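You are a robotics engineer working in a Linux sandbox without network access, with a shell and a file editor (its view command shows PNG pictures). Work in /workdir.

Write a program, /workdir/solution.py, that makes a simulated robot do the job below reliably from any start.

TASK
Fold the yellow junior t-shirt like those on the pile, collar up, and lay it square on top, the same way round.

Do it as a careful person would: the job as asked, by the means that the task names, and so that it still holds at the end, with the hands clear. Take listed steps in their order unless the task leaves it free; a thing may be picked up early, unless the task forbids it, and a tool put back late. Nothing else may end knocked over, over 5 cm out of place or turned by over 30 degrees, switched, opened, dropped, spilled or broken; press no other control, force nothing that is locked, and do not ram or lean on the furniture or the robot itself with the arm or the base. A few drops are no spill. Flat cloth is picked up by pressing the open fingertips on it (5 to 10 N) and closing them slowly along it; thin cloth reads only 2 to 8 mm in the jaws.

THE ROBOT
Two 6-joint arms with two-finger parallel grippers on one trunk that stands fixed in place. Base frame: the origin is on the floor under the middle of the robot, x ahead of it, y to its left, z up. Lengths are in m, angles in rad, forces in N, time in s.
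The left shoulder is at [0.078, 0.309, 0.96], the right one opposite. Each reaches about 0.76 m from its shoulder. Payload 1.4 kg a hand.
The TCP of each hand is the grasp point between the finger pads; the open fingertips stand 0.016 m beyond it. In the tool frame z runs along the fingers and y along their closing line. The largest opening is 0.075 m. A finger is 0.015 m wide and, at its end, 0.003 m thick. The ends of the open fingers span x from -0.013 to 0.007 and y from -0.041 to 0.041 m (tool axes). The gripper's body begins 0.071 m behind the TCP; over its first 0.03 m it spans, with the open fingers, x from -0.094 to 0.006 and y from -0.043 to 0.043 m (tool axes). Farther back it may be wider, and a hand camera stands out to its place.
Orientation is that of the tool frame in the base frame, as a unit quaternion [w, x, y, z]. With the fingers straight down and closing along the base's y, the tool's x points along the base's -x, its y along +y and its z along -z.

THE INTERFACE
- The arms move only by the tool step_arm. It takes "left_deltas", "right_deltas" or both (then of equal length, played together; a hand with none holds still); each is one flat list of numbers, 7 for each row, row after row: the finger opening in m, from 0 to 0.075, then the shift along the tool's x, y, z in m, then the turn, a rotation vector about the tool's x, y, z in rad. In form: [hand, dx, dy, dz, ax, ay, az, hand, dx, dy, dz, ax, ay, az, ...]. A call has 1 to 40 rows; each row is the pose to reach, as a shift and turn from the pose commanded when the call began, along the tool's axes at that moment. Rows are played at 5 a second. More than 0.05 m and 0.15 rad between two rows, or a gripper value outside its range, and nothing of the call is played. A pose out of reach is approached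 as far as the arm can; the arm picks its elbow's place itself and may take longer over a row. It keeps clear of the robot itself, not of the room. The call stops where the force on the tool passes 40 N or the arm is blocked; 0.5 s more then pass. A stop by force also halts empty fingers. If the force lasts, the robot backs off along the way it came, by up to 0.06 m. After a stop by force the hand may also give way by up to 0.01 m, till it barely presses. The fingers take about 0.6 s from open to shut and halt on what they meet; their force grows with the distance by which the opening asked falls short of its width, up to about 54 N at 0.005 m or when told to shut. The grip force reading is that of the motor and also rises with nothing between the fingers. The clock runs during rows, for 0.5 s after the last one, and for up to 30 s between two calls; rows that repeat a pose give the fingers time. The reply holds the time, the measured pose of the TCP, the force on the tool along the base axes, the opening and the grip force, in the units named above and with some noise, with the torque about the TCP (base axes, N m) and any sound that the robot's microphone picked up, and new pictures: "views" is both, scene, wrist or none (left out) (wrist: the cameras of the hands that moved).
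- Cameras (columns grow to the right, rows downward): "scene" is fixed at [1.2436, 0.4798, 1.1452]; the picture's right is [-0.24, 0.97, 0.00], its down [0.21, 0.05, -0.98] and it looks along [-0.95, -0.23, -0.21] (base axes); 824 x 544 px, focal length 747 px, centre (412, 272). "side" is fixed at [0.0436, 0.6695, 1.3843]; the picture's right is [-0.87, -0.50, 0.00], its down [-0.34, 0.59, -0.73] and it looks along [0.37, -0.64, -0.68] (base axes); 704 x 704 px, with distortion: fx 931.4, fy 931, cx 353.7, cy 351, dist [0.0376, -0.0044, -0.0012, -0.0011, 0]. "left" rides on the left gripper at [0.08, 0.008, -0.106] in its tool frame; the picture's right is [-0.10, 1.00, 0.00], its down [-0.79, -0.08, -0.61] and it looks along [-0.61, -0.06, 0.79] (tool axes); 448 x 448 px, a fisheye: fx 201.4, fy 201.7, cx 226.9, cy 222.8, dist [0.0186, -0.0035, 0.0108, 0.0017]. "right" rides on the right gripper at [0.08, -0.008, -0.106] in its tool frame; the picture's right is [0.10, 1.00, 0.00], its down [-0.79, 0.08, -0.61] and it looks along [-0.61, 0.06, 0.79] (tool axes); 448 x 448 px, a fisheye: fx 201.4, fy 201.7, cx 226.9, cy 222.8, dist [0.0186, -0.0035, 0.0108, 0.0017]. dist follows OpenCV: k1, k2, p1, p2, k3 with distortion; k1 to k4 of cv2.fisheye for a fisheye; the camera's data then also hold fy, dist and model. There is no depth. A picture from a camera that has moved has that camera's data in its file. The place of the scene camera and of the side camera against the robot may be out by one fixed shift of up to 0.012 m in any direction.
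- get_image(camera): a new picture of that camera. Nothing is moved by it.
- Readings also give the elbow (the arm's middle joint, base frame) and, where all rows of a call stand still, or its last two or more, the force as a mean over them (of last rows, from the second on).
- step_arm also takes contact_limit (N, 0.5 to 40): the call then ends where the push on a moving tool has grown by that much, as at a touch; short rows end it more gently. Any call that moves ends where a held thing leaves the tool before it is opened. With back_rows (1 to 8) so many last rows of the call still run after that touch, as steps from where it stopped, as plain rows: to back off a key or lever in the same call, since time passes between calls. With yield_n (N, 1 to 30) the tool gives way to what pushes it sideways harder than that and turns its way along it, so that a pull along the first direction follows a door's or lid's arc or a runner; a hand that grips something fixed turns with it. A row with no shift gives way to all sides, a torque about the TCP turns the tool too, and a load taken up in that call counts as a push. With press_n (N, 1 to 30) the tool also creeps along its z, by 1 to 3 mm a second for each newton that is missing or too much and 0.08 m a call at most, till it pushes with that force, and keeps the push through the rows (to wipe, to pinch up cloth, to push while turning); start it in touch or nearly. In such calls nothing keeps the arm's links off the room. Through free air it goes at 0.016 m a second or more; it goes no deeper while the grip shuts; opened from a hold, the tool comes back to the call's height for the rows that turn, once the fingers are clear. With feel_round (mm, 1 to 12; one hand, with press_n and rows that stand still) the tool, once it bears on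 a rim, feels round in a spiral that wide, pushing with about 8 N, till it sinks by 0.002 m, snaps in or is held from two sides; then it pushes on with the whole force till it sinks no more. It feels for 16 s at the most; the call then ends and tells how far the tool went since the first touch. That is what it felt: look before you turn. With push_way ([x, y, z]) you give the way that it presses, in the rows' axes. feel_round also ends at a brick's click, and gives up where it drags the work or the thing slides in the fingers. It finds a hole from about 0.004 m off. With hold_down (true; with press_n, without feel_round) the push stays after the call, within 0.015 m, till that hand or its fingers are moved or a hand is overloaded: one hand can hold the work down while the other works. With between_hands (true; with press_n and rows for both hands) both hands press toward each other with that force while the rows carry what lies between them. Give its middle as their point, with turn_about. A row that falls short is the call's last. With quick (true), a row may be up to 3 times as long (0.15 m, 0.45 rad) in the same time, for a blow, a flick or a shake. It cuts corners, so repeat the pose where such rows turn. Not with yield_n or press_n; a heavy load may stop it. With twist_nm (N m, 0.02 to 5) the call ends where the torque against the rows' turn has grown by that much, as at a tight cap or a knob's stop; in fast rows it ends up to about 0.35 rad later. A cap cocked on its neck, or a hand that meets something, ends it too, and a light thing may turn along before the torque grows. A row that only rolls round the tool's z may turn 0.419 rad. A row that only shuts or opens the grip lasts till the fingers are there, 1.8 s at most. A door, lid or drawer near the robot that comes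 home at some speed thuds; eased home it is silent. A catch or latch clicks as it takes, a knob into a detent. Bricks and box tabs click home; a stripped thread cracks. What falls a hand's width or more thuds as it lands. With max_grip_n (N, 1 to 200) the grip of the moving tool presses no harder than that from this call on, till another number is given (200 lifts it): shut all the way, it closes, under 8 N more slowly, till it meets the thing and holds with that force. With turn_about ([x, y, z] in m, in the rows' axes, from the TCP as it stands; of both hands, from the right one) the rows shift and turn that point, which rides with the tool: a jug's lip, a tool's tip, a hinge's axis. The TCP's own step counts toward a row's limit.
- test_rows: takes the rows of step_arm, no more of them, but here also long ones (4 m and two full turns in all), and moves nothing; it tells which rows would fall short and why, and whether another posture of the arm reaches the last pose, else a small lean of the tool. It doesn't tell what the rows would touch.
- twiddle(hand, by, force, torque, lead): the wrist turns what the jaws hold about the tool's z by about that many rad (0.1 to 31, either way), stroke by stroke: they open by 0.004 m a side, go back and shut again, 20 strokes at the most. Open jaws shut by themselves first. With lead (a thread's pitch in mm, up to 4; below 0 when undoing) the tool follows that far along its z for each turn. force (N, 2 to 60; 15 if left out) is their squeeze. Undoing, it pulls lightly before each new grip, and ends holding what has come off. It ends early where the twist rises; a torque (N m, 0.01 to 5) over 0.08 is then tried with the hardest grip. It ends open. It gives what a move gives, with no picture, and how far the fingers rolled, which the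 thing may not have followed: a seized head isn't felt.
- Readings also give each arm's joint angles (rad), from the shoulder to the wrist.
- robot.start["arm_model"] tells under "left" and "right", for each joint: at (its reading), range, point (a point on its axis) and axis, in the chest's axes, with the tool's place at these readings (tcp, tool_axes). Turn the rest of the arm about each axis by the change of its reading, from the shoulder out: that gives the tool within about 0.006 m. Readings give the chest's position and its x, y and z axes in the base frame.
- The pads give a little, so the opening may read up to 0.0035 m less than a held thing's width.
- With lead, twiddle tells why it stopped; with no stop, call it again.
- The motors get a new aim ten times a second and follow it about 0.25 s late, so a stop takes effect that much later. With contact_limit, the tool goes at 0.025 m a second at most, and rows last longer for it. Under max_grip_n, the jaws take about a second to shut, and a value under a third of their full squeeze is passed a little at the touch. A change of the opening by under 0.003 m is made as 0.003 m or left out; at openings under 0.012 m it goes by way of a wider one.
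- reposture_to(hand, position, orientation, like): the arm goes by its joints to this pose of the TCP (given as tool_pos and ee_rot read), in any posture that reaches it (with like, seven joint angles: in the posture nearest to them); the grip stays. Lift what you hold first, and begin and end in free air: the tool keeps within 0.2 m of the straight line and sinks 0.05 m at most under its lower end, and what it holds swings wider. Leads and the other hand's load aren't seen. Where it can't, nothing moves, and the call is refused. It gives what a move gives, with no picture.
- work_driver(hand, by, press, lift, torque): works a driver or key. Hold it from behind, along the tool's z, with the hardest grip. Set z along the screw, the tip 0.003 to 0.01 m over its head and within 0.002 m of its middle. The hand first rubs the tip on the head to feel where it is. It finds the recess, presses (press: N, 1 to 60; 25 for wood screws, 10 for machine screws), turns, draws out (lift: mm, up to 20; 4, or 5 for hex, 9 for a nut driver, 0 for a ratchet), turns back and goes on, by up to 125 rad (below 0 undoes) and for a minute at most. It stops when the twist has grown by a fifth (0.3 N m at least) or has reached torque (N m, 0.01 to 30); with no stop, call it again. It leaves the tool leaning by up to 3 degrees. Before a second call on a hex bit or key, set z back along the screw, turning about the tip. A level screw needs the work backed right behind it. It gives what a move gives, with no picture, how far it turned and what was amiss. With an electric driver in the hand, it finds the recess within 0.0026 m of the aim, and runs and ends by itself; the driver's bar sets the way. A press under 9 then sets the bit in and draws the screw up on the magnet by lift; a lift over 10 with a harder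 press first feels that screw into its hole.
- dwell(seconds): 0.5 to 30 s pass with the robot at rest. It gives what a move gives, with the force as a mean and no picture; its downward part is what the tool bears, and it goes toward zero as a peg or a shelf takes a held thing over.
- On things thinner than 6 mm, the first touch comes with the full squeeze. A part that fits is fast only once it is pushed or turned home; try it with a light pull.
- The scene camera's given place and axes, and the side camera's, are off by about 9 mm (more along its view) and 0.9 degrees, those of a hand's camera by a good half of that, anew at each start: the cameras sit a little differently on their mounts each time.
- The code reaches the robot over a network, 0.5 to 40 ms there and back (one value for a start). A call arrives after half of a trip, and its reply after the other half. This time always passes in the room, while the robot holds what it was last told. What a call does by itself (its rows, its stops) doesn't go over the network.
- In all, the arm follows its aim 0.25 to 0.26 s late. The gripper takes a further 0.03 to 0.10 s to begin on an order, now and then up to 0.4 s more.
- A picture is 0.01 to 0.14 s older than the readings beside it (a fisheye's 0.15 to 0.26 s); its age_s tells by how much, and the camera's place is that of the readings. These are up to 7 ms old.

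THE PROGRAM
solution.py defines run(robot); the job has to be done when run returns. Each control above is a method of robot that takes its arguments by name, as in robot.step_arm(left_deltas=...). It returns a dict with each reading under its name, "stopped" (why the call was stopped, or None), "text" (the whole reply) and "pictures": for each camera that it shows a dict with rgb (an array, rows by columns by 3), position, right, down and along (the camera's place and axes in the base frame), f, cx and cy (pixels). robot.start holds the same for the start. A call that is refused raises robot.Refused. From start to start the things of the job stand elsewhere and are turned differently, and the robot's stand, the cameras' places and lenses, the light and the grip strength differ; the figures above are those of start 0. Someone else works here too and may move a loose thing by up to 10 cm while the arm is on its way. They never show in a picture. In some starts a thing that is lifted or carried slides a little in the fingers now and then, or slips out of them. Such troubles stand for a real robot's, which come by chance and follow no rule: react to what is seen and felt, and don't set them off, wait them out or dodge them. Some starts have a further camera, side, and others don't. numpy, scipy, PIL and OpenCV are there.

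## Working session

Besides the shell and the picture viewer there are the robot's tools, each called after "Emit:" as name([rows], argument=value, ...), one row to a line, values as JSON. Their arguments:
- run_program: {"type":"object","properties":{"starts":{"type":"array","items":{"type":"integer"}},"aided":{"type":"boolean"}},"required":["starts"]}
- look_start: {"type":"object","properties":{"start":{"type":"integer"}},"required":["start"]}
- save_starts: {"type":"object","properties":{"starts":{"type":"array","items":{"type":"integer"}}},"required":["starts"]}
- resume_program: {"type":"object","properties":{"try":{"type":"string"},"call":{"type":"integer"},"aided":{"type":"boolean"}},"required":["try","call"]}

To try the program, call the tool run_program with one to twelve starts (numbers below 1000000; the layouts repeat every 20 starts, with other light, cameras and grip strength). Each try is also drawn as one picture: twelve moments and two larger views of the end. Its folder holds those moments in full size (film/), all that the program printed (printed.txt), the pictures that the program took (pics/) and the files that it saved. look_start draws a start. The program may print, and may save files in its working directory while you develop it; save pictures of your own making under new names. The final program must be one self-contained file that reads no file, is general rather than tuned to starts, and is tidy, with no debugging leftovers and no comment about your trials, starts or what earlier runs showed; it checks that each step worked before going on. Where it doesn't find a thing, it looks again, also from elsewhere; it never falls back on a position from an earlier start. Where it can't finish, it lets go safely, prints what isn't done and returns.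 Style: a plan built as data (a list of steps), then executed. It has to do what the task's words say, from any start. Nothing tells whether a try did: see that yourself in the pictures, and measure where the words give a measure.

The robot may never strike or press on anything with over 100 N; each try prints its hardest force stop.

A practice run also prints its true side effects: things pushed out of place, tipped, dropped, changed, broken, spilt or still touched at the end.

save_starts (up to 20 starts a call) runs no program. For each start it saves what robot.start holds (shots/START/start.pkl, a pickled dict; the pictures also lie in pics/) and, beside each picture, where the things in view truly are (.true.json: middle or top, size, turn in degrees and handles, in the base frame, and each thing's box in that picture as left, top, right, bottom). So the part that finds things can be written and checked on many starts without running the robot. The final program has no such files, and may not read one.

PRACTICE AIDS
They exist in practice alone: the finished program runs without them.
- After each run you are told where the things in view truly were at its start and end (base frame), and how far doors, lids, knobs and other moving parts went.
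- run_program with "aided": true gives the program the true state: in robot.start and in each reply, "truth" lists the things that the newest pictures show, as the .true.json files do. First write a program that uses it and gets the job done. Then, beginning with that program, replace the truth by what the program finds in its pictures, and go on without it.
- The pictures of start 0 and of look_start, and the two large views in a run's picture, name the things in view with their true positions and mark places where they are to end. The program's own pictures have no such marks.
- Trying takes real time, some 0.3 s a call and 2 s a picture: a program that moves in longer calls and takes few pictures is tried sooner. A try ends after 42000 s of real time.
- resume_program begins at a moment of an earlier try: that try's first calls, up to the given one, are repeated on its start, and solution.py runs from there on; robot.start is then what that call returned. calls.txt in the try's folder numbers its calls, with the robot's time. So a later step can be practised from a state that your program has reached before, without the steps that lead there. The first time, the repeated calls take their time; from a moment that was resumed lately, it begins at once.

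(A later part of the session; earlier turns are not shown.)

```bash
cd /workdir; cat src/g_job.py src/h_plan.py
```

```text
# ---------------------------------------------------------------- the job

# Where the right hand looks round at first (the left mirrors it): fingertip, yaw, tilt, way of the tilt.
SURVEY = [((0.42, -0.14, 0.97), 0, 0, 0), ((0.50, -0.26, 0.98), 95, 15, 0), ((0.56, -0.24, 1.08), 15, 50, 15),
          ((0.60, -0.20, 0.95), -60, 35, 10), ((0.33, -0.20, 0.93), 50, 20, 100), ((0.42, -0.36, 0.97), -105, 0, 0),
          ((0.42, -0.42, 0.99), -15, 20, -105)]


# How cloth is pinched (lean of the fingers, their opening) and drawn taut (step in width, pull on the hands).
Hold = namedtuple("Hold", "lean jaws stride tension")
SLEEVES, HEM, SIDES = Hold(36, 0.05, 0.05, 0.028), Hold(10, 0.035, 0.03, 0.02), Hold(10, 0.032, 0.02, 0.018)
ANY_CLOTH, FOUR_LAYERS = 0.0009, 0.005  # the least that the shut jaws read
ONE_EDGE = 0.0055  # and the most
STEEP, REACH = 0.62, 0.68  # how far from an arm's base its fingers still point steeply down, and still pinch cloth
PRESS = 8.0  # the fingertips' force when they drag the pile
HEAP = 0.05  # a shirt that covers less area than this lies in a heap


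def grips(left, right, hold):
    """The hands' poses to pinch the cloth at two spots."""
    return abreast(at((left + right) / 2, TABLE), bearing(left - right) - np.pi / 2, length(left - right), rad(hold.lean))


class Job:
    log = hook = staticmethod(lambda *a: None)  # DEV

    def __init__(self, robot):
        self.motion = Motion(robot)
        self.arms = self.motion.arms
        self.lenses = {hand: Lens(robot.start["pictures"][hand], self.arms[hand].pose(self.motion.reading(hand)))
                       for hand in HANDS}
        self.calibration = Calibration(self.arms)
        self.table = self.shirt = None  # outlines
        self.middle, self.heading = None, 0.0  # where the loose shirt lies
        self.pile = self.home = None  # where the pile is, and where it belongs
        self.half_site = self.pile_site = None  # where the shirt is folded in half, and where it is laid on the pile
        self.waiting_site = None  # where the pile stands till then, if it is in the way
        self.way_back = None  # plans the pushes that take the pile home
        self.top_print = None  # once the shirt is on the pile: the pile's place as seen from the shirt's
        self.failures = 0  # how often the present step has failed

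    # ---- looking

    def photograph(self, joints, hands=None):
        """Go to these joints and take a picture with each of the hands."""
        self.motion.jaws.update(dict.fromkeys(joints, Lens.JAWS))
        self.motion.glide(joints, hold=2, views="wrist")
        readings = {hand: self.motion.reading(hand) for hand in HANDS}
        views = [View(hand, self.lenses[hand], self.motion.reply["pictures"][hand]["rgb"], readings, self.arms)
                 for hand in hands or joints]
        self.calibration.place(views)
        for view in views:
            self.calibration.add(view)
        return views

    def look(self, points, spots):
        """Look at points from above a spot for each hand; a hand with none keeps out of the way."""
        options = {hand: self.lenses[hand].vantages(self.arms[hand], points, spot) for hand, spot in spots.items()}
        return self.photograph(self.motion.pick({**self.motion.parking(), **options})[0], spots)

    def nearer_hand(self, point):
        return min(HANDS, key=lambda hand: length(point - self.arms[hand].base))

    def tie(self, sights, z):
        for part in (1, 2):
            self.calibration.tie([sight.view for sight in sights], [sight[part] for sight in sights], z)
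        self.calibration.fit()

    def look_everywhere(self):
        views = []
        for tip, yaw, tilt, toward in SURVEY:
            poses = {hand: Pose(np.array(tip) * [1, side, 1] + 0.03 * self.failures * UP,
                                downward(rad(side * yaw + 10 * self.failures), rad(tilt), rad(side * toward)))
                     for hand, side in zip(HANDS, (-1, 1))}
            views += self.photograph(self.motion.choose(poses)[0])
        self.calibration.fit()
        return views

    def survey(self):
        """Look all round: find the arms' errors, the pile, the table and the loose shirt."""
        views = self.look_everywhere()
        sights = agreeing(prints(views, PRINT_LEVEL, (0.4, 0), 1.0), PRINT_LEVEL)
        if not sights:
            raise Setback("the pile is not in sight")
        self.tie(sights, PRINT_LEVEL)
        self.pile = place_of(sights, PRINT_LEVEL)
        self.table = find_table(views, self.pile.middle)
        self.shirt = Shape(views, Plot(self.pile.middle, 0.7, 0.004), self.table, self.pile)
        self.middle = self.shirt.middle
        self.find_pile(both=True)
        self.choose_sites()

    def choose_sites(self):
        self.way_back = Pusher(self.arms, self.table, self.pile, Pusher.LADEN)
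        way_out = Pusher(self.arms, self.table, self.pile, Pusher.BARE, outward=True)
        self.half_site, self.pile_site = folding_sites(self.motion, self.table, way_out, self.way_back)
        self.waiting_site = waiting_site(self.motion, self.table, way_out, self.half_site, self.pile_site)
        self.log('   sites', self.half_site, self.pile_site, self.waiting_site)

    def look_round(self, reach):
        """Look at the loose shirt from four sides."""
        points = at(self.middle, TABLE) + np.vstack([reach * unit(np.arange(8) * np.pi / 4), np.zeros(3)])
        self.calibration.forget_shirts()
        views = []
        for way in rad([45, 135]):
            views += self.look(points, {"left": self.middle + 0.14 * unit(way), "right": self.middle - 0.14 * unit(way)})
        self.calibration.fit()
        return views

    def find_shirt(self, reach, z=None):
        """Find the loose shirt's outline; if its print shows on the level z, give the place that it tells."""
        views = self.look_round(reach)
        sights = agreeing(prints(views, z, self.middle, 0.18), z) if z else []
        sights = [sight for sight in sights if length(at(sight.view.ground(sight.flag, z), 0) - self.pile.middle) > 0.12]
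        if sights:
            self.tie(sights, z)
        try:
            self.shirt = Shape(views, Plot(self.middle, 0.4, 0.002), self.table, self.pile)
        except Setback:
            self.middle = Shape(self.look_everywhere(), Plot(self.middle, 0.8, 0.004), self.table, self.pile).middle
            raise
        self.middle = self.shirt.middle
        return self.shirt.squared(place_of(sights, z)) if sights else None

    # ---- the shirt

    def take(self, spots, jaws, least=ANY_CLOTH, most=np.inf):
        """Pinch the cloth at a spot for each hand; gives the poses taken."""
        spots, cost = self.motion.levelled(spots, Outline(pile_points(self.pile)))
        self.log('   take cost %.2f' % cost)
        if cost > 6:
            raise Setback("the hands cannot reach the shirt")
        self.motion.pinch(spots, jaws)
        self.log('   took', [self.motion.opening(hand) for hand in HANDS])
        if not all(least <= self.motion.opening(hand) <= most for hand in spots):
            self.hook('missed')
            self.motion.ease(spots)
            raise Setback("a hand got too little cloth or too much")
        return spots

    def carry(self, path, **options):
        """Move the cloth that the hands hold."""
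        try:
            self.motion.carry(path, **options)
        except Setback as setback:
            raise Crumpled(setback) from setback
        if min(self.motion.opening(hand) for hand in path[0]) < ANY_CLOTH:
            raise Crumpled("the cloth slipped out of a hand")

    def drawn_near(self, left, right):
        """Two spots on the cloth; one that its own hand cannot reach, the other hand first draws nearer and outward."""
        spots = dict(zip(HANDS, (left, right)))
        for hand, (tip, frame) in grips(left, right, SLEEVES).items():
            base, helper = at(self.arms[hand].base, 0), other(hand)
            if length(spots[hand] - base) > REACH:
                outward = unit(bearing(spots[hand] - spots[helper]))
                spots[hand] = base + STEEP * unit(bearing(spots[hand] + 0.12 * outward - base))
                frame = self.take({helper: Pose(tip, frame)}, SLEEVES.jaws)[helper].frame
                self.carry([{helper: Pose(point, frame)} for point in (tip + 0.025 * UP, at(spots[hand], TABLE + 0.015))])
                self.motion.let_go([helper])
                self.hook('drawn')
        return spots.values()

    def hang_and_lay(self, left, right, hold, laying, site):
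        """Pinch the cloth at two spots, lift it, draw it taut by feel, and lay it down."""
        width = length(left - right)
        spots = self.take(grips(left, right, hold), hold.jaws, most=ONE_EDGE + 0.001 * self.failures)
        path = [{hand: Pose(tip + height * UP, frame) for hand, (tip, frame) in spots.items()} for height in (0.02, 0.14)]
        while width < 0.56:
            self.carry(path + waypoints(laying._replace(width=width), site)[:1])
            excess = self.motion.tension() - hold.tension
            self.log('   width %.3f tension %.3f' % (width, excess + hold.tension))
            if excess > -0.008:
                width -= np.clip(excess / 0.6, -0.02, 0.04)
                break
            path, width = [], width + hold.stride
        self.hook('hang')
        self.carry(waypoints(laying._replace(width=width), site))
        self.motion.let_go(HANDS)
        self.laid(laying, site)

    def laid(self, laying, site):
        self.middle, self.heading = site.middle + np.mean(laying.distances) * unit(site.heading), site.heading

    def open_site(self):
        return spreading_site(self.motion, self.table, [self.pile], BY_SLEEVES)[0]

    def open_out(self):
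        """Hang the shirt up by its sleeves, and lay it down with the hem toward the robot."""
        seen = self.find_shirt(0.12) if self.shirt.area < HEAP else self.find_shirt(0.2, TABLE + 0.008)
        self.hook('heap')
        inset, cuff = (0.011, 0.005, 0.017, 0.023)[self.failures], self.shirt.cuff()
        if self.shirt.covers(Place(self.middle, self.heading), -0.13, 0.13, 0.12) > 0.995 or (seen and self.shirt.area > HEAP):
            ways = (seen.heading if seen else self.heading) + np.array([1.4, -1.4])
            spots = [self.shirt.outermost(way) - 2 * inset * unit(way) for way in ways]
        else:
            corner, along, inward = cuff or (self.shirt.farthest(self.middle), 0, 0)
            far = self.shirt.farthest(corner)
            way = (corner - far) / length(corner - far)
            spots = corner + (0.03 * along + 0.017 * inward if cuff else -inset * way), far + inset * way
        self.hang_and_lay(*self.drawn_near(*sorted(spots, key=bearing, reverse=True)), SLEEVES, BY_SLEEVES, self.open_site())

    def spread(self):
        """Hang the shirt up by its hem, and lay it out flat with the collar away from the robot."""
        site, _ = spreading_site(self.motion, self.table, [self.pile, self.waiting_site or self.pile_site], BY_HEM)
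        self.find_shirt(0.18)
        self.hook('hem')
        left, right = self.shirt.end(self.heading)
        if length(left - right) < 0.2:
            raise Crumpled("the hem does not lie open")
        across = (left - right) / length(left - right)
        inward, inset = np.cross(across, UP), 0.02 + 0.006 * self.failures
        self.hang_and_lay(left + inset * (inward - across), right + inset * (inward + across), HEM, BY_HEM, site)

    def find_print(self, reach, z):
        seen = self.find_shirt(reach, z)
        self.hook('print')
        if not seen:
            raise Crumpled("the print does not show")
        return seen

    def fold_in_half(self):
        """Lift the shirt by the line across its middle, and lay it down with the collar half on top."""
        middle, heading = seen = self.find_print(0.2, TABLE + 0.005)
        line = crosswise(Place(middle - 0.124 * unit(heading), heading))
        edges = np.array(self.shirt.span(line, 0.02))
        self.log('   flat', seen, edges, self.shirt.covers(seen, -0.26, 0.055, 0.135), self.shirt.area)
        if self.shirt.covers(seen, -0.26, 0.055, 0.135) < 0.98 - 0.02 * self.failures or np.ptp(edges) > 0.37:
            raise Crumpled("the shirt does not lie flat")
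        self.hang_and_lay(*(line.middle + edge * unit(line.heading) for edge in edges + [0.022, -0.022]),
                          SIDES, IN_HALF, clear_of(self.pile, IN_HALF, self.half_site))

    def draw_onto_table(self):
        """Where the fold had to be laid over the table's edge, press on the shirt and draw it on, collar first."""
        if not unborne(self.table, self.half_site):
            return
        for _ in range(3):
            middle, heading = seen = self.find_print(0.17, TABLE + 0.015)
            self.log('   unborne', seen, unborne(self.table, seen))
            if unborne(self.table, seen) < 0.004:
                return
            spot = Pose(at(middle + 0.035 * unit(heading), TABLE), downward(heading))
            spots, _ = self.motion.levelled({"left": spot}, Outline(pile_points(self.pile)))
            self.motion.drag("left", spots["left"], unit(heading), unborne(self.table, seen) + DRAWN_ON, 5.0, jaws=0.074)
        raise Setback("the fold hangs over the table's edge")

    def fold_onto_pile(self):
        """Lift the shirt by one fold line, so that this side falls behind, and lay it on the pile over the other."""
        self.find_pile(both=True)
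        seen = self.find_print(0.17, TABLE + 0.015)
        back, front = self.shirt.span(seen, 0.08)
        self.log('   half', seen, back, front, self.shirt.span(seen, 0.2), self.shirt.covers(seen, back + 0.012, 0.05, 0.135))
        if not 0.21 < np.ptp(self.shirt.span(seen, 0.2)) < 0.26 or self.shirt.covers(seen, back + 0.012, 0.05, 0.135) < 0.96:
            raise Crumpled("the shirt is not folded in half")
        left = unit(seen.heading + np.pi / 2)
        aside = np.mean(self.shirt.span(Place(seen.middle + (back + 0.03) * unit(seen.heading), bearing(left)), 0.008))
        seen = seen._replace(middle=seen.middle + np.clip(0.7 * aside + 0.003, -0.008, 0.008) * left)  # both flaps alike
        edge = self.shirt.span(Place(seen.middle + FOLD_LINE * left, seen.heading), 0.02)[0]
        grip = edge + 0.085 - 0.004 * self.failures
        self.log('   edge %.3f aside %.3f' % (edge, aside))
        held = Place(seen.middle + grip * unit(seen.heading), seen.heading)
        goal = Place(self.pile.middle + (grip - (front + back) / 2 + 0.013) * unit(self.pile.heading), self.pile.heading)
        path = waypoints(ON_PILE, crosswise(goal))
        self.take(side_grip(held), 0.074, FOUR_LAYERS - 0.0004 * self.failures)
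        self.carry(waypoints(BY_SIDE, crosswise(held)) + path[:1])
        self.hook('hang')
        self.carry(path[1:], speed=0.11, exact=True)
        self.motion.let_go(HANDS, 0.025)
        self.middle, self.top_print = self.pile.middle, (np.zeros(3), 0.0)

    def inspect(self):
        """Look how the folded shirt lies on the pile; gives the spots where it stands up."""
        z, views = PILE_TOP + 0.025, self.look_round(0.15)
        sights = agreeing(prints(views, z, self.middle, 0.1), z)
        self.hook('laid')
        if not sights:
            raise Setback("the print does not show")
        seen = place_of(sights, z)
        self.top_print = (self.pile.middle - seen.middle) @ turn(2, seen.heading), wrap(self.pile.heading - seen.heading)
        self.log('   top print', self.top_print)
        return bulges(views, self.pile)

    def pat_down(self):
        """Pat the folded shirt till it lies even."""
        for _ in range(2):
            spots = self.inspect()
            self.log('   bulges', [np.round((spot - self.pile.middle) @ turn(2, self.pile.heading) * 1000)[:2] for spot in spots])
            if not spots:
                return
            for spot in spots[:5]:
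                self.motion.pat(at(spot, PILE_TOP + 0.004), Outline(pile_points(self.pile)))
        self.inspect()

    def free_hands(self):
        """Lay down what the hands still hold, let go and rise. One hand alone draws the cloth out across the robot's front."""
        shut = [hand for hand in HANDS if self.motion.jaws[hand] == 0]
        holding = [hand for hand in shut if self.motion.opening(hand) >= ANY_CLOTH]
        if any(self.motion.height(hand) > TABLE + 0.11 for hand in holding):
            site, width = self.open_site(), length(self.motion.pose("left").tip - self.motion.pose("right").tip)
            self.motion.rise(HANDS)
            if len(holding) == 1:
                way, width = site.heading + (np.pi / 2 if "left" in holding else -np.pi / 2), 0
                site = Place(site.middle + 0.1 * unit(site.heading) - 0.08 * unit(way), way)
                self.motion.glide({other(holding[0]): self.arms[other(holding[0])].parked})
            path = waypoints(BY_SLEEVES._replace(width=width), site)
            self.motion.carry([{hand: poses[hand] for hand in holding} for poses in path])
            self.laid(BY_SLEEVES, site)
        if shut:
            self.motion.let_go(shut)
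        self.motion.rise(HANDS)

    # ---- the pile

    def find_pile(self, both=False):
        """Look where the pile has got to, from further sides if need be."""
        z = PRINT_LEVEL if self.top_print is None else PILE_TOP + 0.02
        middle, hand = self.pile.middle, self.nearer_hand(self.pile.middle)
        points = rectangle(self.pile, -0.09, 0.04, 0.07) + z * UP
        self.calibration.forget_shirts()
        for aside in ([0, 0, 0], [0.1, -0.08, 0], [-0.1, -0.08, 0], [0, 0.12, 0]):
            views = self.look(points, {hand: middle + aside})
            if both:
                views += self.look(points, {other(hand): middle + aside})
            sights = agreeing(prints(views, z, middle, 0.18), z)
            if sights:
                if len(sights) > 1 and self.top_print is None:
                    self.tie(sights, z)
                seen = place_of(sights, z)
                offset, swing = self.top_print or (np.zeros(3), 0)
                self.pile = Place(seen.middle + turn(2, seen.heading) @ offset, seen.heading + swing)
                return
        raise Setback("the pile is not in sight")

    def push_pile(self, pusher):
        """Push the pile, stroke by stroke, till no stroke takes it nearer to its goal."""
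        for _ in range(20):
            best = pusher.next_stroke(self.pile)
            if not best:
                break
            stroke, hand, path = best
            pusher.failed.append(contact(self.pile, stroke)[0])
            self.motion.push(hand, *path)
            pusher.failed.pop()
            self.pile = pushed(self.pile, stroke)
            self.log('   stroke', hand, stroke, self.pile)
            self.find_pile()
            self.hook('pushed')

    def check_pile(self, goal, tolerance):
        away, askew = misplacement(self.pile, goal)
        if away > tolerance or askew > rad(25):
            raise Setback("the pile is not where it should be")

    def drag_pile(self, goal):
        """Press on the pile as near to its middle as steep fingers reach, and draw it a little way toward a point."""
        hand, top = self.nearer_hand(self.pile.middle), Outline(pile_points(self.pile))
        outward, way = self.pile.middle - at(self.arms[hand].base, 0), unit(bearing(goal - self.pile.middle))
        point = at(self.pile.middle - max(0, 1 - STEEP / length(outward)) * outward, PILE_TOP)
        distances = np.arange(0.02, 0.07, 0.005)
        distances = distances[top.depth(point + np.outer(distances, way)) > 0.022]  # fingers that slip stay on the pile
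        if len(distances):
            distance = min(distances[-1], length(goal - self.pile.middle))
            spots, _ = self.motion.levelled({hand: Pose(point, downward(bearing(outward)))}, top)
            self.log('    drag', hand, distance, np.degrees(np.arccos(-spots[hand].frame[2, 2])))
            self.motion.drag(hand, spots[hand], way, distance, PRESS)
            self.pile = self.pile._replace(middle=self.pile.middle + distance * way)
            self.find_pile()
            self.hook('pushed')

    def slide_pile(self, waiting):
        """Take the pile to where it waits, or to where the shirt is laid on it, unless it is there."""
        self.find_pile()
        if self.home is None:
            self.home = self.pile
            if misplacement(self.way_back.goal, self.home)[0] > 0.015:
                self.choose_sites()
        site = waiting and self.waiting_site or self.pile_site
        away, askew = misplacement(self.pile, site)
        if away > 0.03 or askew > rad(15):
            self.find_shirt(0.2)
            berth = (0.03, 60) if self.shirt.area < HEAP else (0.01, 10)  # a brushed heap would hide its cuff
            pusher = Pusher(self.arms, self.table, site, Pusher.BARE, Obstacle(self.shirt.outline(), *berth))
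            for reluctance in (Pusher.DRAGGING, 0.2):
                goal = pusher.drag_goal(self.pile, reluctance)
                for _ in range(6):
                    if length(goal - self.pile.middle) > 0.025:
                        self.drag_pile(goal)
                self.push_pile(pusher)
            self.check_pile(site, 0.045 + 0.015 * self.failures)

    def room_to_spread(self):
        if self.waiting_site:
            self.slide_pile(waiting=True)

    def room_to_fold(self):
        self.slide_pile(waiting=True)

    def fetch_pile(self):
        self.slide_pile(waiting=False)

    def return_pile(self):
        if self.home:
            self.find_pile()
            self.push_pile(self.way_back)
            self.check_pile(self.home, 0.04)
# ---------------------------------------------------------------- the plan

Step = namedtuple("Step", "name action tries")
PLAN = [
    Step("find the pile and the loose shirt", Job.survey, 3),
    Step("make room to spread the shirt", Job.room_to_spread, 3),
    Step("open the shirt out", Job.open_out, 4),
    Step("spread the shirt flat", Job.spread, 4),
    Step("make room to fold it", Job.room_to_fold, 3),
    Step("fold the shirt in half", Job.fold_in_half, 4),
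    Step("have all of it on the table", Job.draw_onto_table, 2),
    Step("have the pile where both hands reach it", Job.fetch_pile, 3),
    Step("fold its sides under and lay it on the pile", Job.fold_onto_pile, 4),
    Step("pat the folded shirt even", Job.pat_down, 2),
    Step("slide the pile back to its place", Job.return_pile, 3),
]
ANEW, TIDY_UP = 1, len(PLAN) - 1  # the steps to go on with when the shirt is crumpled, and when a step is given up


def run(robot):
    job = Job(robot)
    execute(job)  # DEV


def execute(job, number=0):  # DEV
    robot = job.motion.robot  # DEV
    failures, undone = dict.fromkeys(PLAN, 0), []
    number = 0
    while number < len(PLAN):
        step = PLAN[number]
        job.failures = failures[step]
        job.log('>>', step.action.__name__)
        try:
            step.action(job)
            number += 1
        except (Setback, robot.Refused) as setback:
            print(f"Could not {step.name}: {setback}")
            job.log('>> SETBACK', repr(setback))
            job.hook('setback')
            failures[step] += 1
            if failures[step] == step.tries:
                undone += PLAN[number:max(TIDY_UP, number + 1)]
                number = max(TIDY_UP, number + 1)
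            elif isinstance(setback, Crumpled):
                number = ANEW
            try:
                job.free_hands()
            except (Setback, robot.Refused) as trouble:
                print(f"Could not lay the shirt down: {trouble}")
    print("Not done: " + "; ".join(step.name for step in undone) if undone else "The shirt lies folded on the pile.")
```

```bash
cd /workdir; cat src/b_arm.py
```

```text
# ---------------------------------------------------------------- the arms

class Arm:
    """Kinematics of one arm. Joints: heading, shoulder, elbow, wrist pitch, wrist yaw, roll."""

    UPPER, FORE, BEND, WRIST, SHOULDER = 0.264, 0.2522, 0.24, 0.0739, 0.02
    TIP = np.array([-0.003, 0.0, 0.016])  # fingertip from the TCP, tool axes
    HAND = np.array([0.0437, 0.0, 0.1665]) + TIP  # fingertip from the wrist
    LOW = np.array([-2.5, -1.5, 0.0, -1.536, -1.536, -2.059])
    HIGH = np.array([2.5, 2.059, 3.054, 1.536, 1.536, 2.059])
    STIFFNESS = np.array([46.0, 70.0, 65.0, 20.0, 10.0, 4.0])
    # How far friction keeps each joint behind its aim, at least and for the weight it bears; how far it sags.
    FRICTION, FRICTION_BY_WEIGHT, SAG = np.array([[4.8, 2, 9, 8.5, 8, 8], [0, 9.5, 0, 0, 0, 0], [0, 2, 2, 1, 0, 0]]) / 1000
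    # Outermost points of the hand from the fingertip: camera, rail ends, motor.
    CORNERS = np.array([[0.086, 0, -0.138], [-0.037, 0.065, -0.116], [-0.037, -0.065, -0.116],
                        [-0.087, 0, -0.116]])
    # The arm as balls: link, centre in the link's axes, radius.
    BALLS = np.array([
        (0, 0, 0, .12, .04), (0, 0, 0, .2, .046), (0, 0, 0, .273, .062),
        (1, -.035, 0, .06, .062), (1, -.032, 0, .121, .04), (1, 0, 0, .186, .036),
        (2, 0, 0, .013, .048), (2, 0, 0, .083, .036), (2, -.069, 0, .076, .034),
        (3, -.047, 0, -.14, .034), (3, -.05, .03, -.095, .028), (3, -.05, -.03, -.095, .028),
        (3, -.085, 0, -.095, .02), (3, .085, 0, -.13, .018), (3, -.02, 0, -.05, .022),
        (3, 0, 0, -.01, .01)])
    # Errors found by calibration: joint zeros, sag under weight, camera turn, camera shift, base shift.
    USUAL = np.r_[np.zeros(6), rad([0, 0.25, -1.3, 0.6, 0.5, 0]), np.zeros(9)]
    SPREAD = np.r_[[0.04] * 6, rad([0.01, 0.1, 0.4, 0.3, 0.5, 0.3]), [0.007] * 3, [0.004] * 3, [0.01] * 3]

    def __init__(self, hand):
        self.nominal_base = np.array([0.06, 0.3 if hand == "left" else -0.3, 0.96])
        self.errors = self.USUAL.copy()
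        self.parked = self.solve(self.base * [1, 1.4, 1] + [0.3, 0, 0], downward(0))[0]

    @property
    def base(self):
        return self.nominal_base + self.errors[18:]

    def links(self, q):
        """Origin and frame of upper arm, forearm, wrist and hand (the last at the fingertip)."""
        heading = turn(2, q[..., 0])
        upper = heading @ turn(1, q[..., 1])
        fore = upper @ turn(1, q[..., 2] - self.BEND)
        wrist = upper @ turn(1, q[..., 2] + q[..., 3])
        tool = wrist @ turn(0, -q[..., 4]) @ turn(2, q[..., 5])
        shoulder = self.base + self.SHOULDER * heading[..., 0]
        elbow = shoulder + self.UPPER * upper[..., 2]
        hinge = elbow + self.FORE * fore[..., 2]
        tip = hinge + self.WRIST * wrist[..., 2] + tool @ self.HAND
        return [Pose(shoulder, upper), Pose(elbow, fore), Pose(hinge, wrist), Pose(tip, tool)]

    def pose(self, q):
        return self.links(q)[3]

    def solve(self, tip, frame):
        """Joints for a pose, and the arm's length that is left to spare."""
        wrist = tip - frame @ self.HAND - self.base
        heading = np.arctan2(wrist[..., 1], wrist[..., 0])
        local = turn(2, -heading) @ frame
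        pitch = np.arctan2(local[..., 0, 2], local[..., 2, 2]) % (2 * np.pi)
        local = turn(1, -pitch) @ local
        yaw = np.arcsin(np.clip(local[..., 1, 2], -1, 1))
        roll = np.arctan2(-local[..., 0, 1], local[..., 0, 0])
        out = np.hypot(wrist[..., 0], wrist[..., 1]) - self.SHOULDER - self.WRIST * np.sin(pitch)
        up = wrist[..., 2] - self.WRIST * np.cos(pitch)
        span = np.hypot(out, up)
        bend = np.arccos(np.clip((span ** 2 - self.UPPER ** 2 - self.FORE ** 2)
                                 / (2 * self.UPPER * self.FORE), -1, 1))
        shoulder = np.arctan2(out, up) - np.arctan2(self.FORE * np.sin(bend),
                                                    self.UPPER + self.FORE * np.cos(bend))
        elbow = bend + self.BEND
        q = np.stack([heading, shoulder, elbow, pitch - shoulder - elbow, yaw, roll], -1)
        return q, self.UPPER + self.FORE - span

    def freedom(self, q, spare, tip, frame):
        """How far a posture is from joint limits, full stretch and the robot's own beam."""
        read = q - self.errors[:6]
        limits = (np.minimum(read - self.LOW, self.HIGH - read) * [1, 1, 1, 1, 1, 2]).min(-1)
        points = tip[..., None, :] + np.vstack([self.CORNERS, np.zeros(3)]) @ np.swapaxes(frame, -1, -2)
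        beam = np.maximum(points[..., 0] - 0.185, abs(points[..., 1]) - 0.53).min(-1)
        wrist = (tip - frame @ self.HAND - [0.205, np.inf, 0.89]).max(-1)
        return np.minimum(limits, 8 * np.minimum(spare, np.minimum(beam, wrist)))

    def postures(self, tip, frame):
        """Joints, frames and freedom for poses, the roll being given up where it runs out."""
        roll = self.solve(tip, frame)[0][..., 5] - self.errors[5]
        frame = frame @ turn(2, np.clip(roll, -2, 2) - roll)
        q, spare = self.solve(tip, frame)
        return q, frame, self.freedom(q, spare, np.broadcast_to(tip, q.shape[:-1] + (3,)), frame)

    def balls(self, q):
        """The balls' centres where the robot itself takes them to be."""
        links = self.links(q - self.errors[:6])
        return np.stack([links[int(b[0])].tip + links[int(b[0])].frame @ b[1:4] for b in self.BALLS], -2) - self.errors[18:]

    def axes(self, q):
        """A point on each joint's axis, and its direction."""
        upper, fore, wrist, hand = self.links(q)
        centre = wrist.tip + self.WRIST * wrist.frame[..., 2]
        across = upper.frame[..., 1]
        return (np.stack([self.base + 0 * centre, upper.tip, fore.tip, wrist.tip, centre, centre], -2),
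                np.stack([UP + 0 * centre, across, across, across, -wrist.frame[..., 0],
                          hand.frame[..., 2]], -2))

    def torques(self, q, point, force):
        points, directions = self.axes(q)
        return (np.cross(point[..., None, :] - points, force) * directions).sum(-1)

    def weight(self, q):
        """The torque of the arm's weight in each joint, as a share of its usual size."""
        points = self.axes(q)[0]
        hand = points[..., 4, :] + self.pose(q).frame @ [0.005, 0, 0.05]
        masses = [(points[..., 1:3, :].mean(-2), 1.4, 2), (points[..., 2:4, :].mean(-2), 1.0, 3),
                  (points[..., 4, :], 0.8, 4), (hand, 0.7, 6)]
        total = sum(self.torques(q, centre, -9.8 * mass * UP) * (np.arange(6) < borne_by)
                    for centre, mass, borne_by in masses)
        return total / [1, 8, 5, 1, 0.5, 0.5]

    def misreading(self, q):
        """True joint angles less those that the motors read."""
        return self.errors[:6] + self.errors[6:12] * self.weight(q)

    def as_read(self, q):
        return q - self.misreading(q - self.misreading(q))

    def pressing(self, q, force):
        """The aim under which the soft arm stays at q and pushes with that force."""
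        return q + self.torques(q, self.pose(q).tip, force[..., None, :]) / self.STIFFNESS

    def trailing(self, path):
        """By how much the joints stay short of their aim along a path, from its second posture on."""
        senses = np.tanh(np.diff(path, axis=0) / (0.3 * length(np.diff(self.pose(path).tip, axis=0))[:, None] + 1e-6))
        return np.vstack([np.zeros(6), (self.FRICTION + self.FRICTION_BY_WEIGHT * self.weight(path[1:])) * senses - self.SAG])


def gap(left, right):
    """Clearance between two arms given as balls."""
    radii = Arm.BALLS[:, 4]
    distance = np.linalg.norm(left[..., :, None, :] - right[..., None, :, :], axis=-1)
    return (distance - radii[:, None] - radii).min((-1, -2))


class Motion:
    """Moves the arms. Poses are true ones; what the motors are told is corrected for their errors."""

    LEANS = rad(np.array([(out, side) for out in np.arange(-40, 105, 4) for side in np.arange(-32, 33, 8)]))
    GAP = 0.028  # kept between the arms
    CLEAR = 0.003  # kept between a pushing fingertip and the table
    ASTRAY = 0.07  # a free hand that ends farther than this from its aim has not followed it
    log = staticmethod(lambda *a: None)  # DEV
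    trace = []  # DEV

    def __init__(self, robot):
        self.robot = robot
        self.reply = robot.start
        self.arms = {hand: Arm(hand) for hand in HANDS}
        self.aim = {hand: self.reading(hand) for hand in HANDS}
        self.jaws = {hand: min(0.075, self.opening(hand)) for hand in HANDS}

    def reading(self, hand):
        w, x, y, z = self.reply[hand + "_ee_rot"]
        frame = Rotation.from_quat([x, y, z, w]).as_matrix()
        arm = self.arms[hand]
        return arm.solve(self.reply[hand + "_tool_pos"] + frame @ Arm.TIP + arm.errors[18:], frame)[0]

    def opening(self, hand):
        return self.reply[hand + "_opening"]

    def aimed(self, hand):
        return self.aim[hand] + self.arms[hand].misreading(self.aim[hand])

    def reached(self, hand):
        q = self.reading(hand)
        return q + self.arms[hand].misreading(q)

    def pose(self, hand):
        return self.arms[hand].pose(self.aimed(hand))

    def tip(self, hand):
        return self.arms[hand].pose(self.reached(hand)).tip

    def lag(self, hand):
        return self.tip(hand) - self.pose(hand).tip

    def height(self, hand):
        return self.tip(hand)[2]

    def play(self, rows, jaws=None, views="none", tries=3, **options):
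        """Send rows of joint angles; jaws is one opening, or one for each row."""
        count = len(next(iter(rows.values())))
        deltas, ends = {}, {}
        for hand, q in rows.items():
            arm = self.arms[hand]
            aims = np.clip(arm.as_read(np.asarray(q)[:40]), Arm.LOW + 0.01, Arm.HIGH - 0.01)
            openings = np.broadcast_to(self.jaws[hand] if jaws is None else jaws, count)[:40]
            start, poses = arm.pose(self.aim[hand]), arm.pose(aims)
            shift = (poses.tip - start.tip - (poses.frame - start.frame) @ Arm.TIP) @ start.frame
            deltas[hand + "_deltas"] = np.column_stack([openings, shift, rotvec(start.frame, poses.frame)]).ravel().tolist()
            ends[hand] = aims[-1], float(openings[-1])
        self.reply = self.robot.step_arm(views=views if count <= 40 else "none", **deltas, **options)
        stopped, short = self.reply["stopped"], re.search(r"out of reach.*?row (\d+)", self.reply["text"])
        for hand, (aim, opening) in ends.items():
            self.aim[hand], self.jaws[hand] = aim, opening
        if stopped or short:
            for hand in rows:
                self.aim_anew(hand)
            if stopped or not (short and tries):
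                raise Setback(f"a move ended early ({stopped or 'the hand fell short'})")
        if short or count > 40:
            first, lead = (min(int(short[1]), count - 1), 3) if short else (40, 1)
            rest = {hand: [*np.linspace(self.aimed(hand), q[first], lead + 1)[1:], *q[first + 1:]] for hand, q in rows.items()}
            if np.ndim(jaws):
                jaws = [jaws[first]] * lead + list(jaws[first + 1:])
            self.play(rest, jaws, views, tries - bool(short), **options)

    def aim_anew(self, hand):
        """Take up the aim from where the hand is, and tell the robot so."""
        self.aim[hand] = self.reading(hand)
        position, orientation, like = (np.asarray(self.reply[f"{hand}_{name}"]).tolist()
                                       for name in ("tool_pos", "ee_rot", "joint angles"))
        with suppress(self.robot.Refused):
            self.reply = self.robot.reposture_to(hand=hand, position=position, orientation=orientation, like=like)

    def follow(self, paths, speed, hold=0, **options):
        """Play closely spaced joint paths at a steady pace."""
        pace = 1e-6
        for hand, q in paths.items():
            tip, frame = self.arms[hand].pose(q)
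            shifts = np.linalg.norm(np.diff(tip - frame @ Arm.TIP, axis=0), axis=1)
            turns = np.linalg.norm(rotvec(frame[:-1], frame[1:]), axis=1)
            pace = np.maximum(pace, np.maximum(shifts / (speed / 5), turns / 0.13))
        clock = np.r_[0, np.cumsum(pace)]
        count = int(np.ceil(clock[-1]))
        times = np.arange(1, count + hold + 1) / count * clock[-1]
        self.play({hand: np.column_stack([np.interp(times, clock, joint) for joint in q.T])
                   for hand, q in paths.items()}, **options)

    def options(self, hand, pose, level, before=None, line=np.zeros(3)):
        """Postures that lean away from a pose, with the cost of each; turning a line that the hand holds costs extra."""
        arm = self.arms[hand]
        heading = bearing(pose.tip - arm.base)
        leans = self.LEANS @ [unit(heading - np.pi / 2), unit(heading)]
        q, frame, freedom = arm.postures(pose.tip, spin(leans) @ pose.frame)
        lowest = pose.tip[2] + (frame[:, 2] @ Arm.CORNERS.T).min(-1)
        fault = 40 * np.maximum(0, 0.1 - freedom) + 150 * np.maximum(0, TABLE + 0.025 - lowest)
        cost = self.LEANS ** 2 @ [1, 1.5] + level * frame[:, 2, 1] ** 2 + length(frame @ (line @ pose.frame) - line) ** 2 + fault
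        if before is not None:
            cost = cost + 0.3 * ((q - before) ** 2).sum(-1)
        return q, cost

    def parking(self):
        """The one posture of each hand that is out of the way."""
        return {hand: (arm.parked[None], np.zeros(1)) for hand, arm in self.arms.items()}

    def pick(self, options):
        """The cheapest of the hands' postures that keep the arms apart, and their cost."""
        best = []
        for hand in HANDS:
            q, cost = options.get(hand, (self.aimed(hand)[None], np.zeros(1)))
            order = np.argsort(cost)[:60]
            best.append((q[order], cost[order]))
        for count in (1, 12, 60):
            left, right = (self.arms[hand].balls(q[:count]) for hand, (q, _) in zip(HANDS, best))
            tight = np.maximum(0, self.GAP - gap(left[:, None], right[None]))
            if not tight.all():
                break
        total = best[0][1][:count, None] + best[1][1][None, :count] + 150 * tight
        picks = np.unravel_index(total.argmin(), total.shape)
        return {hand: q[i] for hand, (q, _), i in zip(HANDS, best, picks) if hand in options}, total.min()

    def choose(self, poses, level=0.0, before=None, straight=False):
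        """Joints as near to the poses as reach and room allow, and their cost; straight spares the line between the hands."""
        line = 1.5 * unit(bearing(poses["left"].tip - poses["right"].tip)) if straight else np.zeros(3)
        return self.pick({hand: self.options(hand, pose, level, before and before[hand], line)
                          for hand, pose in poses.items()})

    def carry(self, waypoints, speed=0.15, exact=False, **options):
        """Move the fingertips along straight lines through waypoints, each a pose for each hand."""
        last = {hand: self.pose(hand) for hand in waypoints[0]}
        chosen = [{hand: self.aimed(hand) for hand in last}]
        for goal in waypoints:
            shifts = {hand: goal[hand].tip - last[hand].tip for hand in last}
            turns = {hand: rotvec(last[hand].frame, goal[hand].frame) for hand in last}
            count = int(max(length(shifts[hand]) / 0.03 + length(turns[hand]) / 0.25 for hand in last)) + 1
            for share in np.arange(1, count + 1) / count:
                poses = {hand: Pose(tip + share * shifts[hand], frame @ spin(share * turns[hand]))
                         for hand, (tip, frame) in last.items()}
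                chosen.append(self.choose(poses, before=chosen[-1], straight=exact)[0])
            last = goal
        paths = {hand: np.array([q[hand] for q in chosen]) for hand in last}
        self.follow({hand: q + exact * self.arms[hand].trailing(q) for hand, q in paths.items()}, speed, **options)

    def sweep(self, hand, poses, forces, speed, steer=0.0):
        """Move a fingertip exactly from pose to pose, making up for friction, for the forces it exerts,
        and for that share of its drift."""
        arm, start, before, drift = self.arms[hand], self.reached(hand), np.zeros(3), np.zeros(3)
        for tip, frame, force in zip(*poses, forces):
            end = arm.solve(tip - drift, frame)[0]
            q = arm.solve(np.linspace(arm.pose(start).tip, tip - drift, 9), arm.pose(np.linspace(start, end, 9)).frame)[0]
            aims = arm.pressing(q, np.linspace(before, force, 9)) + arm.trailing(q)
            self.follow({hand: np.vstack([self.aimed(hand), aims[1:]])}, speed)
            start, before, drift = end, force, np.clip(drift + steer * (self.tip(hand) - tip), -0.012, 0.012)
            self.trace.append((hand, self.tip(hand), tip))  # DEV

    def sink(self, hand):
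        """Lower a hand in small steps till it stands on the table; gives the height read there."""
        for step in range(7):
            before, (tip, frame) = self.height(hand), self.pose(hand)
            self.play({hand: [self.arms[hand].solve(tip - 0.006 * UP, frame)[0]]})
            self.log('    sink %.4f' % (before - self.height(hand)))  # DEV
            if step and before - self.height(hand) < 0.003 and before < TABLE + 0.02:
                break
        return self.height(hand)

    def push(self, hand, poses, forces):
        """Feel for the table, then go through these poses and forces, just clear of it."""
        self.jaws[hand] = 0.002
        self.hover({hand: select(poses, 0)})
        tip, frame = select(poses, [0, 0])
        self.sweep(hand, Pose(tip + np.outer([0.05, 0.013], UP), frame), np.zeros((2, 3)), 0.08)
        level = self.sink(hand) - tip[0, 2]
        self.log('    level %.4f' % level)  # DEV
        poses = Pose(poses.tip + (self.CLEAR + (level if -0.008 < level < 0.016 else 0)) * UP, poses.frame)
        self.trace.clear()  # DEV
        self.sweep(hand, poses, forces, 0.06, 0.7)
        self.report({hand: (poses, forces)})  # DEV
        self.rise([hand])

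    def drag(self, hand, spot, way, distance, force, jaws=0.002):
        """Press the fingertips on what lies at a pose, and draw them along in short steps, ever harder till they move."""
        self.jaws[hand] = jaws
        self.hover({hand: spot})
        self.touch({hand: spot})
        arm, start, gone, pull = self.arms[hand], self.tip(hand), -0.01, 0.0
        while gone < distance - 0.008 and pull < 17:
            aim = arm.pressing(arm.solve(start + (gone + 0.01) * way, spot.frame)[0], pull * way - force * UP)
            self.follow({hand: np.array([self.aimed(hand), aim])}, 0.08)
            before, gone = gone, (self.tip(hand) - start) @ way
            pull += gone - before < 0.006
        self.log('    dragged', pull, self.tip(hand) - start)  # DEV
        self.ease([hand])
        self.rise([hand])

    def ease(self, hands, **options):
        """Stop pressing, and stay where the fingertips are."""
        self.follow({hand: np.array([self.aimed(hand), self.reached(hand)]) for hand in hands}, 0.1, **options)

    def shift(self, shifts, speed=0.15, **options):
        """Move hands by a vector each, without turning them."""
        poses = {hand: self.pose(hand) for hand in shifts}
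        self.carry([{hand: Pose(tip + shifts[hand], frame) for hand, (tip, frame) in poses.items()}],
                   speed, **options)

    def glide(self, joints, **options):
        """Go through free air by the joints, on a route that keeps the arms apart and off the work."""
        start = {hand: self.aimed(hand) for hand in HANDS}
        goal = {**start, **joints}
        parked = {hand: arm.parked for hand, arm in self.arms.items()}
        detours = [[], [{**start, "left": goal["left"]}], [{**start, "right": goal["right"]}],
                   [{**start, "left": parked["left"]}, {**goal, "left": parked["left"]}],
                   [{**start, "right": parked["right"]}, {**goal, "right": parked["right"]}], [parked]]
        routes = []
        for detour in detours:
            stops = [start, *detour, goal]
            paths = {hand: np.vstack([np.linspace(a[hand], b[hand], 30) for a, b in zip(stops, stops[1:])])
                     for hand in HANDS}
            routes.append((self.hazard(paths), len(routes), paths))
            if routes[-1][0] < 0.002:
                break
        paths = min(routes)[2]
        self.follow({hand: q for hand, q in paths.items() if hand in joints or np.ptp(q, axis=0).any()},
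                    0.22, **options)
        for hand in joints:
            if length(self.lag(hand)) > self.ASTRAY:
                self.aim_anew(hand)
                raise Setback("a hand did not follow its aim")

    def hazard(self, paths):
        """By how much a route comes too near the other arm, the robot's beam or the work."""
        def worse(values, enough):
            return max(0, min(enough, values[0], values[-1]) - values.min())

        total = worse(gap(*(self.arms[hand].balls(paths[hand]) for hand in HANDS)), self.GAP)
        for hand, q in paths.items():
            tip, frame = self.arms[hand].pose(q)
            total += worse(tip[:, 2], TRAVEL - 0.03) + worse(self.arms[hand].freedom(q, 1, tip, frame), 0.05)
        return total

    def hover(self, spots):
        """Go to above these poses; a hand with none goes out of the way."""
        options = self.parking()
        for hand, (tip, frame) in spots.items():
            options[hand] = self.options(hand, Pose(at(tip, max(TRAVEL - 0.01, tip[2] + 0.05)), frame), 0)
        self.glide(self.pick(options)[0])

    def rise(self, hands):
        self.shift({hand: max(0.02, TRAVEL - self.pose(hand).tip[2]) * UP for hand in hands}, 0.12)

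    def touch(self, spots):
        """Lower the fingertips till they meet what lies at these poses; gives how they trailed in the air."""
        self.carry([{hand: Pose(tip + 0.03 * UP, frame) for hand, (tip, frame) in spots.items()}], 0.12, hold=1)
        lags = {hand: self.lag(hand) for hand in spots}
        free = dict(spots)
        for height in np.arange(0.002, -0.035, -0.008):
            self.follow({hand: np.array([self.aimed(hand), self.arms[hand].solve(tip - lags[hand] + height * UP, frame)[0]])
                         for hand, (tip, frame) in free.items()}, 0.06)
            free = {hand: spot for hand, spot in free.items() if (self.lag(hand) - lags[hand])[2] < 0.004}
            if not free:
                return lags
        raise Setback("the fingertips met nothing")

    def levelled(self, spots, pile):
        """Poses near these, clear of the pile, in which both fingertips of each hand are on one level, and their cost."""
        options, twists = self.parking(), rad([0, -20, 20, -40, 40])
        for hand, (tip, frame) in spots.items():
            q, costs = zip(*(self.options(hand, Pose(tip, turn(2, twist) @ frame), 12) for twist in twists))
            q, costs = np.concatenate(q), (costs + 1.5 * twists[:, None] ** 2).ravel()
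            frames = self.arms[hand].pose(q).frame
            overhang = frames[..., 2] @ frame[:, 0]  # the fingers' wide backs would catch cloth
            corners = tip + Arm.CORNERS @ frames.transpose(0, 2, 1)
            bump = np.minimum(pile.depth(corners) + 0.04, PILE_TOP + 0.035 - corners[..., 2]).max(1)
            options[hand] = q, costs + 5 * np.maximum(0, overhang - 0.35) + 150 * np.maximum(0, bump)
        joints, cost = self.pick(options)
        return {hand: self.arms[hand].pose(joints[hand]) for hand in spots}, cost

    def pinch(self, spots, jaws, force=8.0):
        """Press the open fingertips on the cloth at these poses and close them along it."""
        self.jaws.update(dict.fromkeys(spots, jaws))
        self.hover(spots)
        lags = self.touch(spots)
        rows = {}
        for hand, (tip, frame) in spots.items():
            arm = self.arms[hand]
            tip = at(tip, min(self.height(hand), tip[2] + 0.008)) - lags[hand] * [1, 1, 0.5]
            aim = arm.pressing(arm.solve(tip, frame)[0], -force * UP)
            rows[hand] = [(self.aimed(hand) + aim) / 2] + [aim - [0, 0.0005 * row, 0, 0, 0, 0] for row in range(7)]
        self.play(rows, [jaws] * 2 + [0] * 6, max_grip_n=40)

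    def pat(self, point, pile):
        """Press lightly on a point on the pile, with the hand that reaches it best."""
        spots, _ = min((self.levelled({hand: Pose(point, downward(bearing(point - arm.base)))}, pile)
                        for hand, arm in self.arms.items()), key=lambda choice: choice[1])
        self.jaws.update(dict.fromkeys(spots, 0.03))
        self.hover(spots)
        self.carry([spots], 0.06, hold=5)
        self.log('    pat', [(h, self.height(h) - PILE_TOP) for h in spots])  # DEV
        self.rise(spots)

    def tension(self):
        """By how much the cloth between the hands holds them back."""
        across = self.pose("left").tip - self.pose("right").tip
        return (self.lag("right") - self.lag("left")) @ across / length(across)

    def let_go(self, hands, jaws=0.03):
        """Open the fingers, draw them back out of the cloth and rise."""
        self.play({hand: [self.aimed(hand)] * 3 for hand in hands}, jaws)
        self.shift({hand: -0.05 * self.pose(hand).frame[:, 2] for hand in hands}, 0.1)
        self.rise(hands)
```

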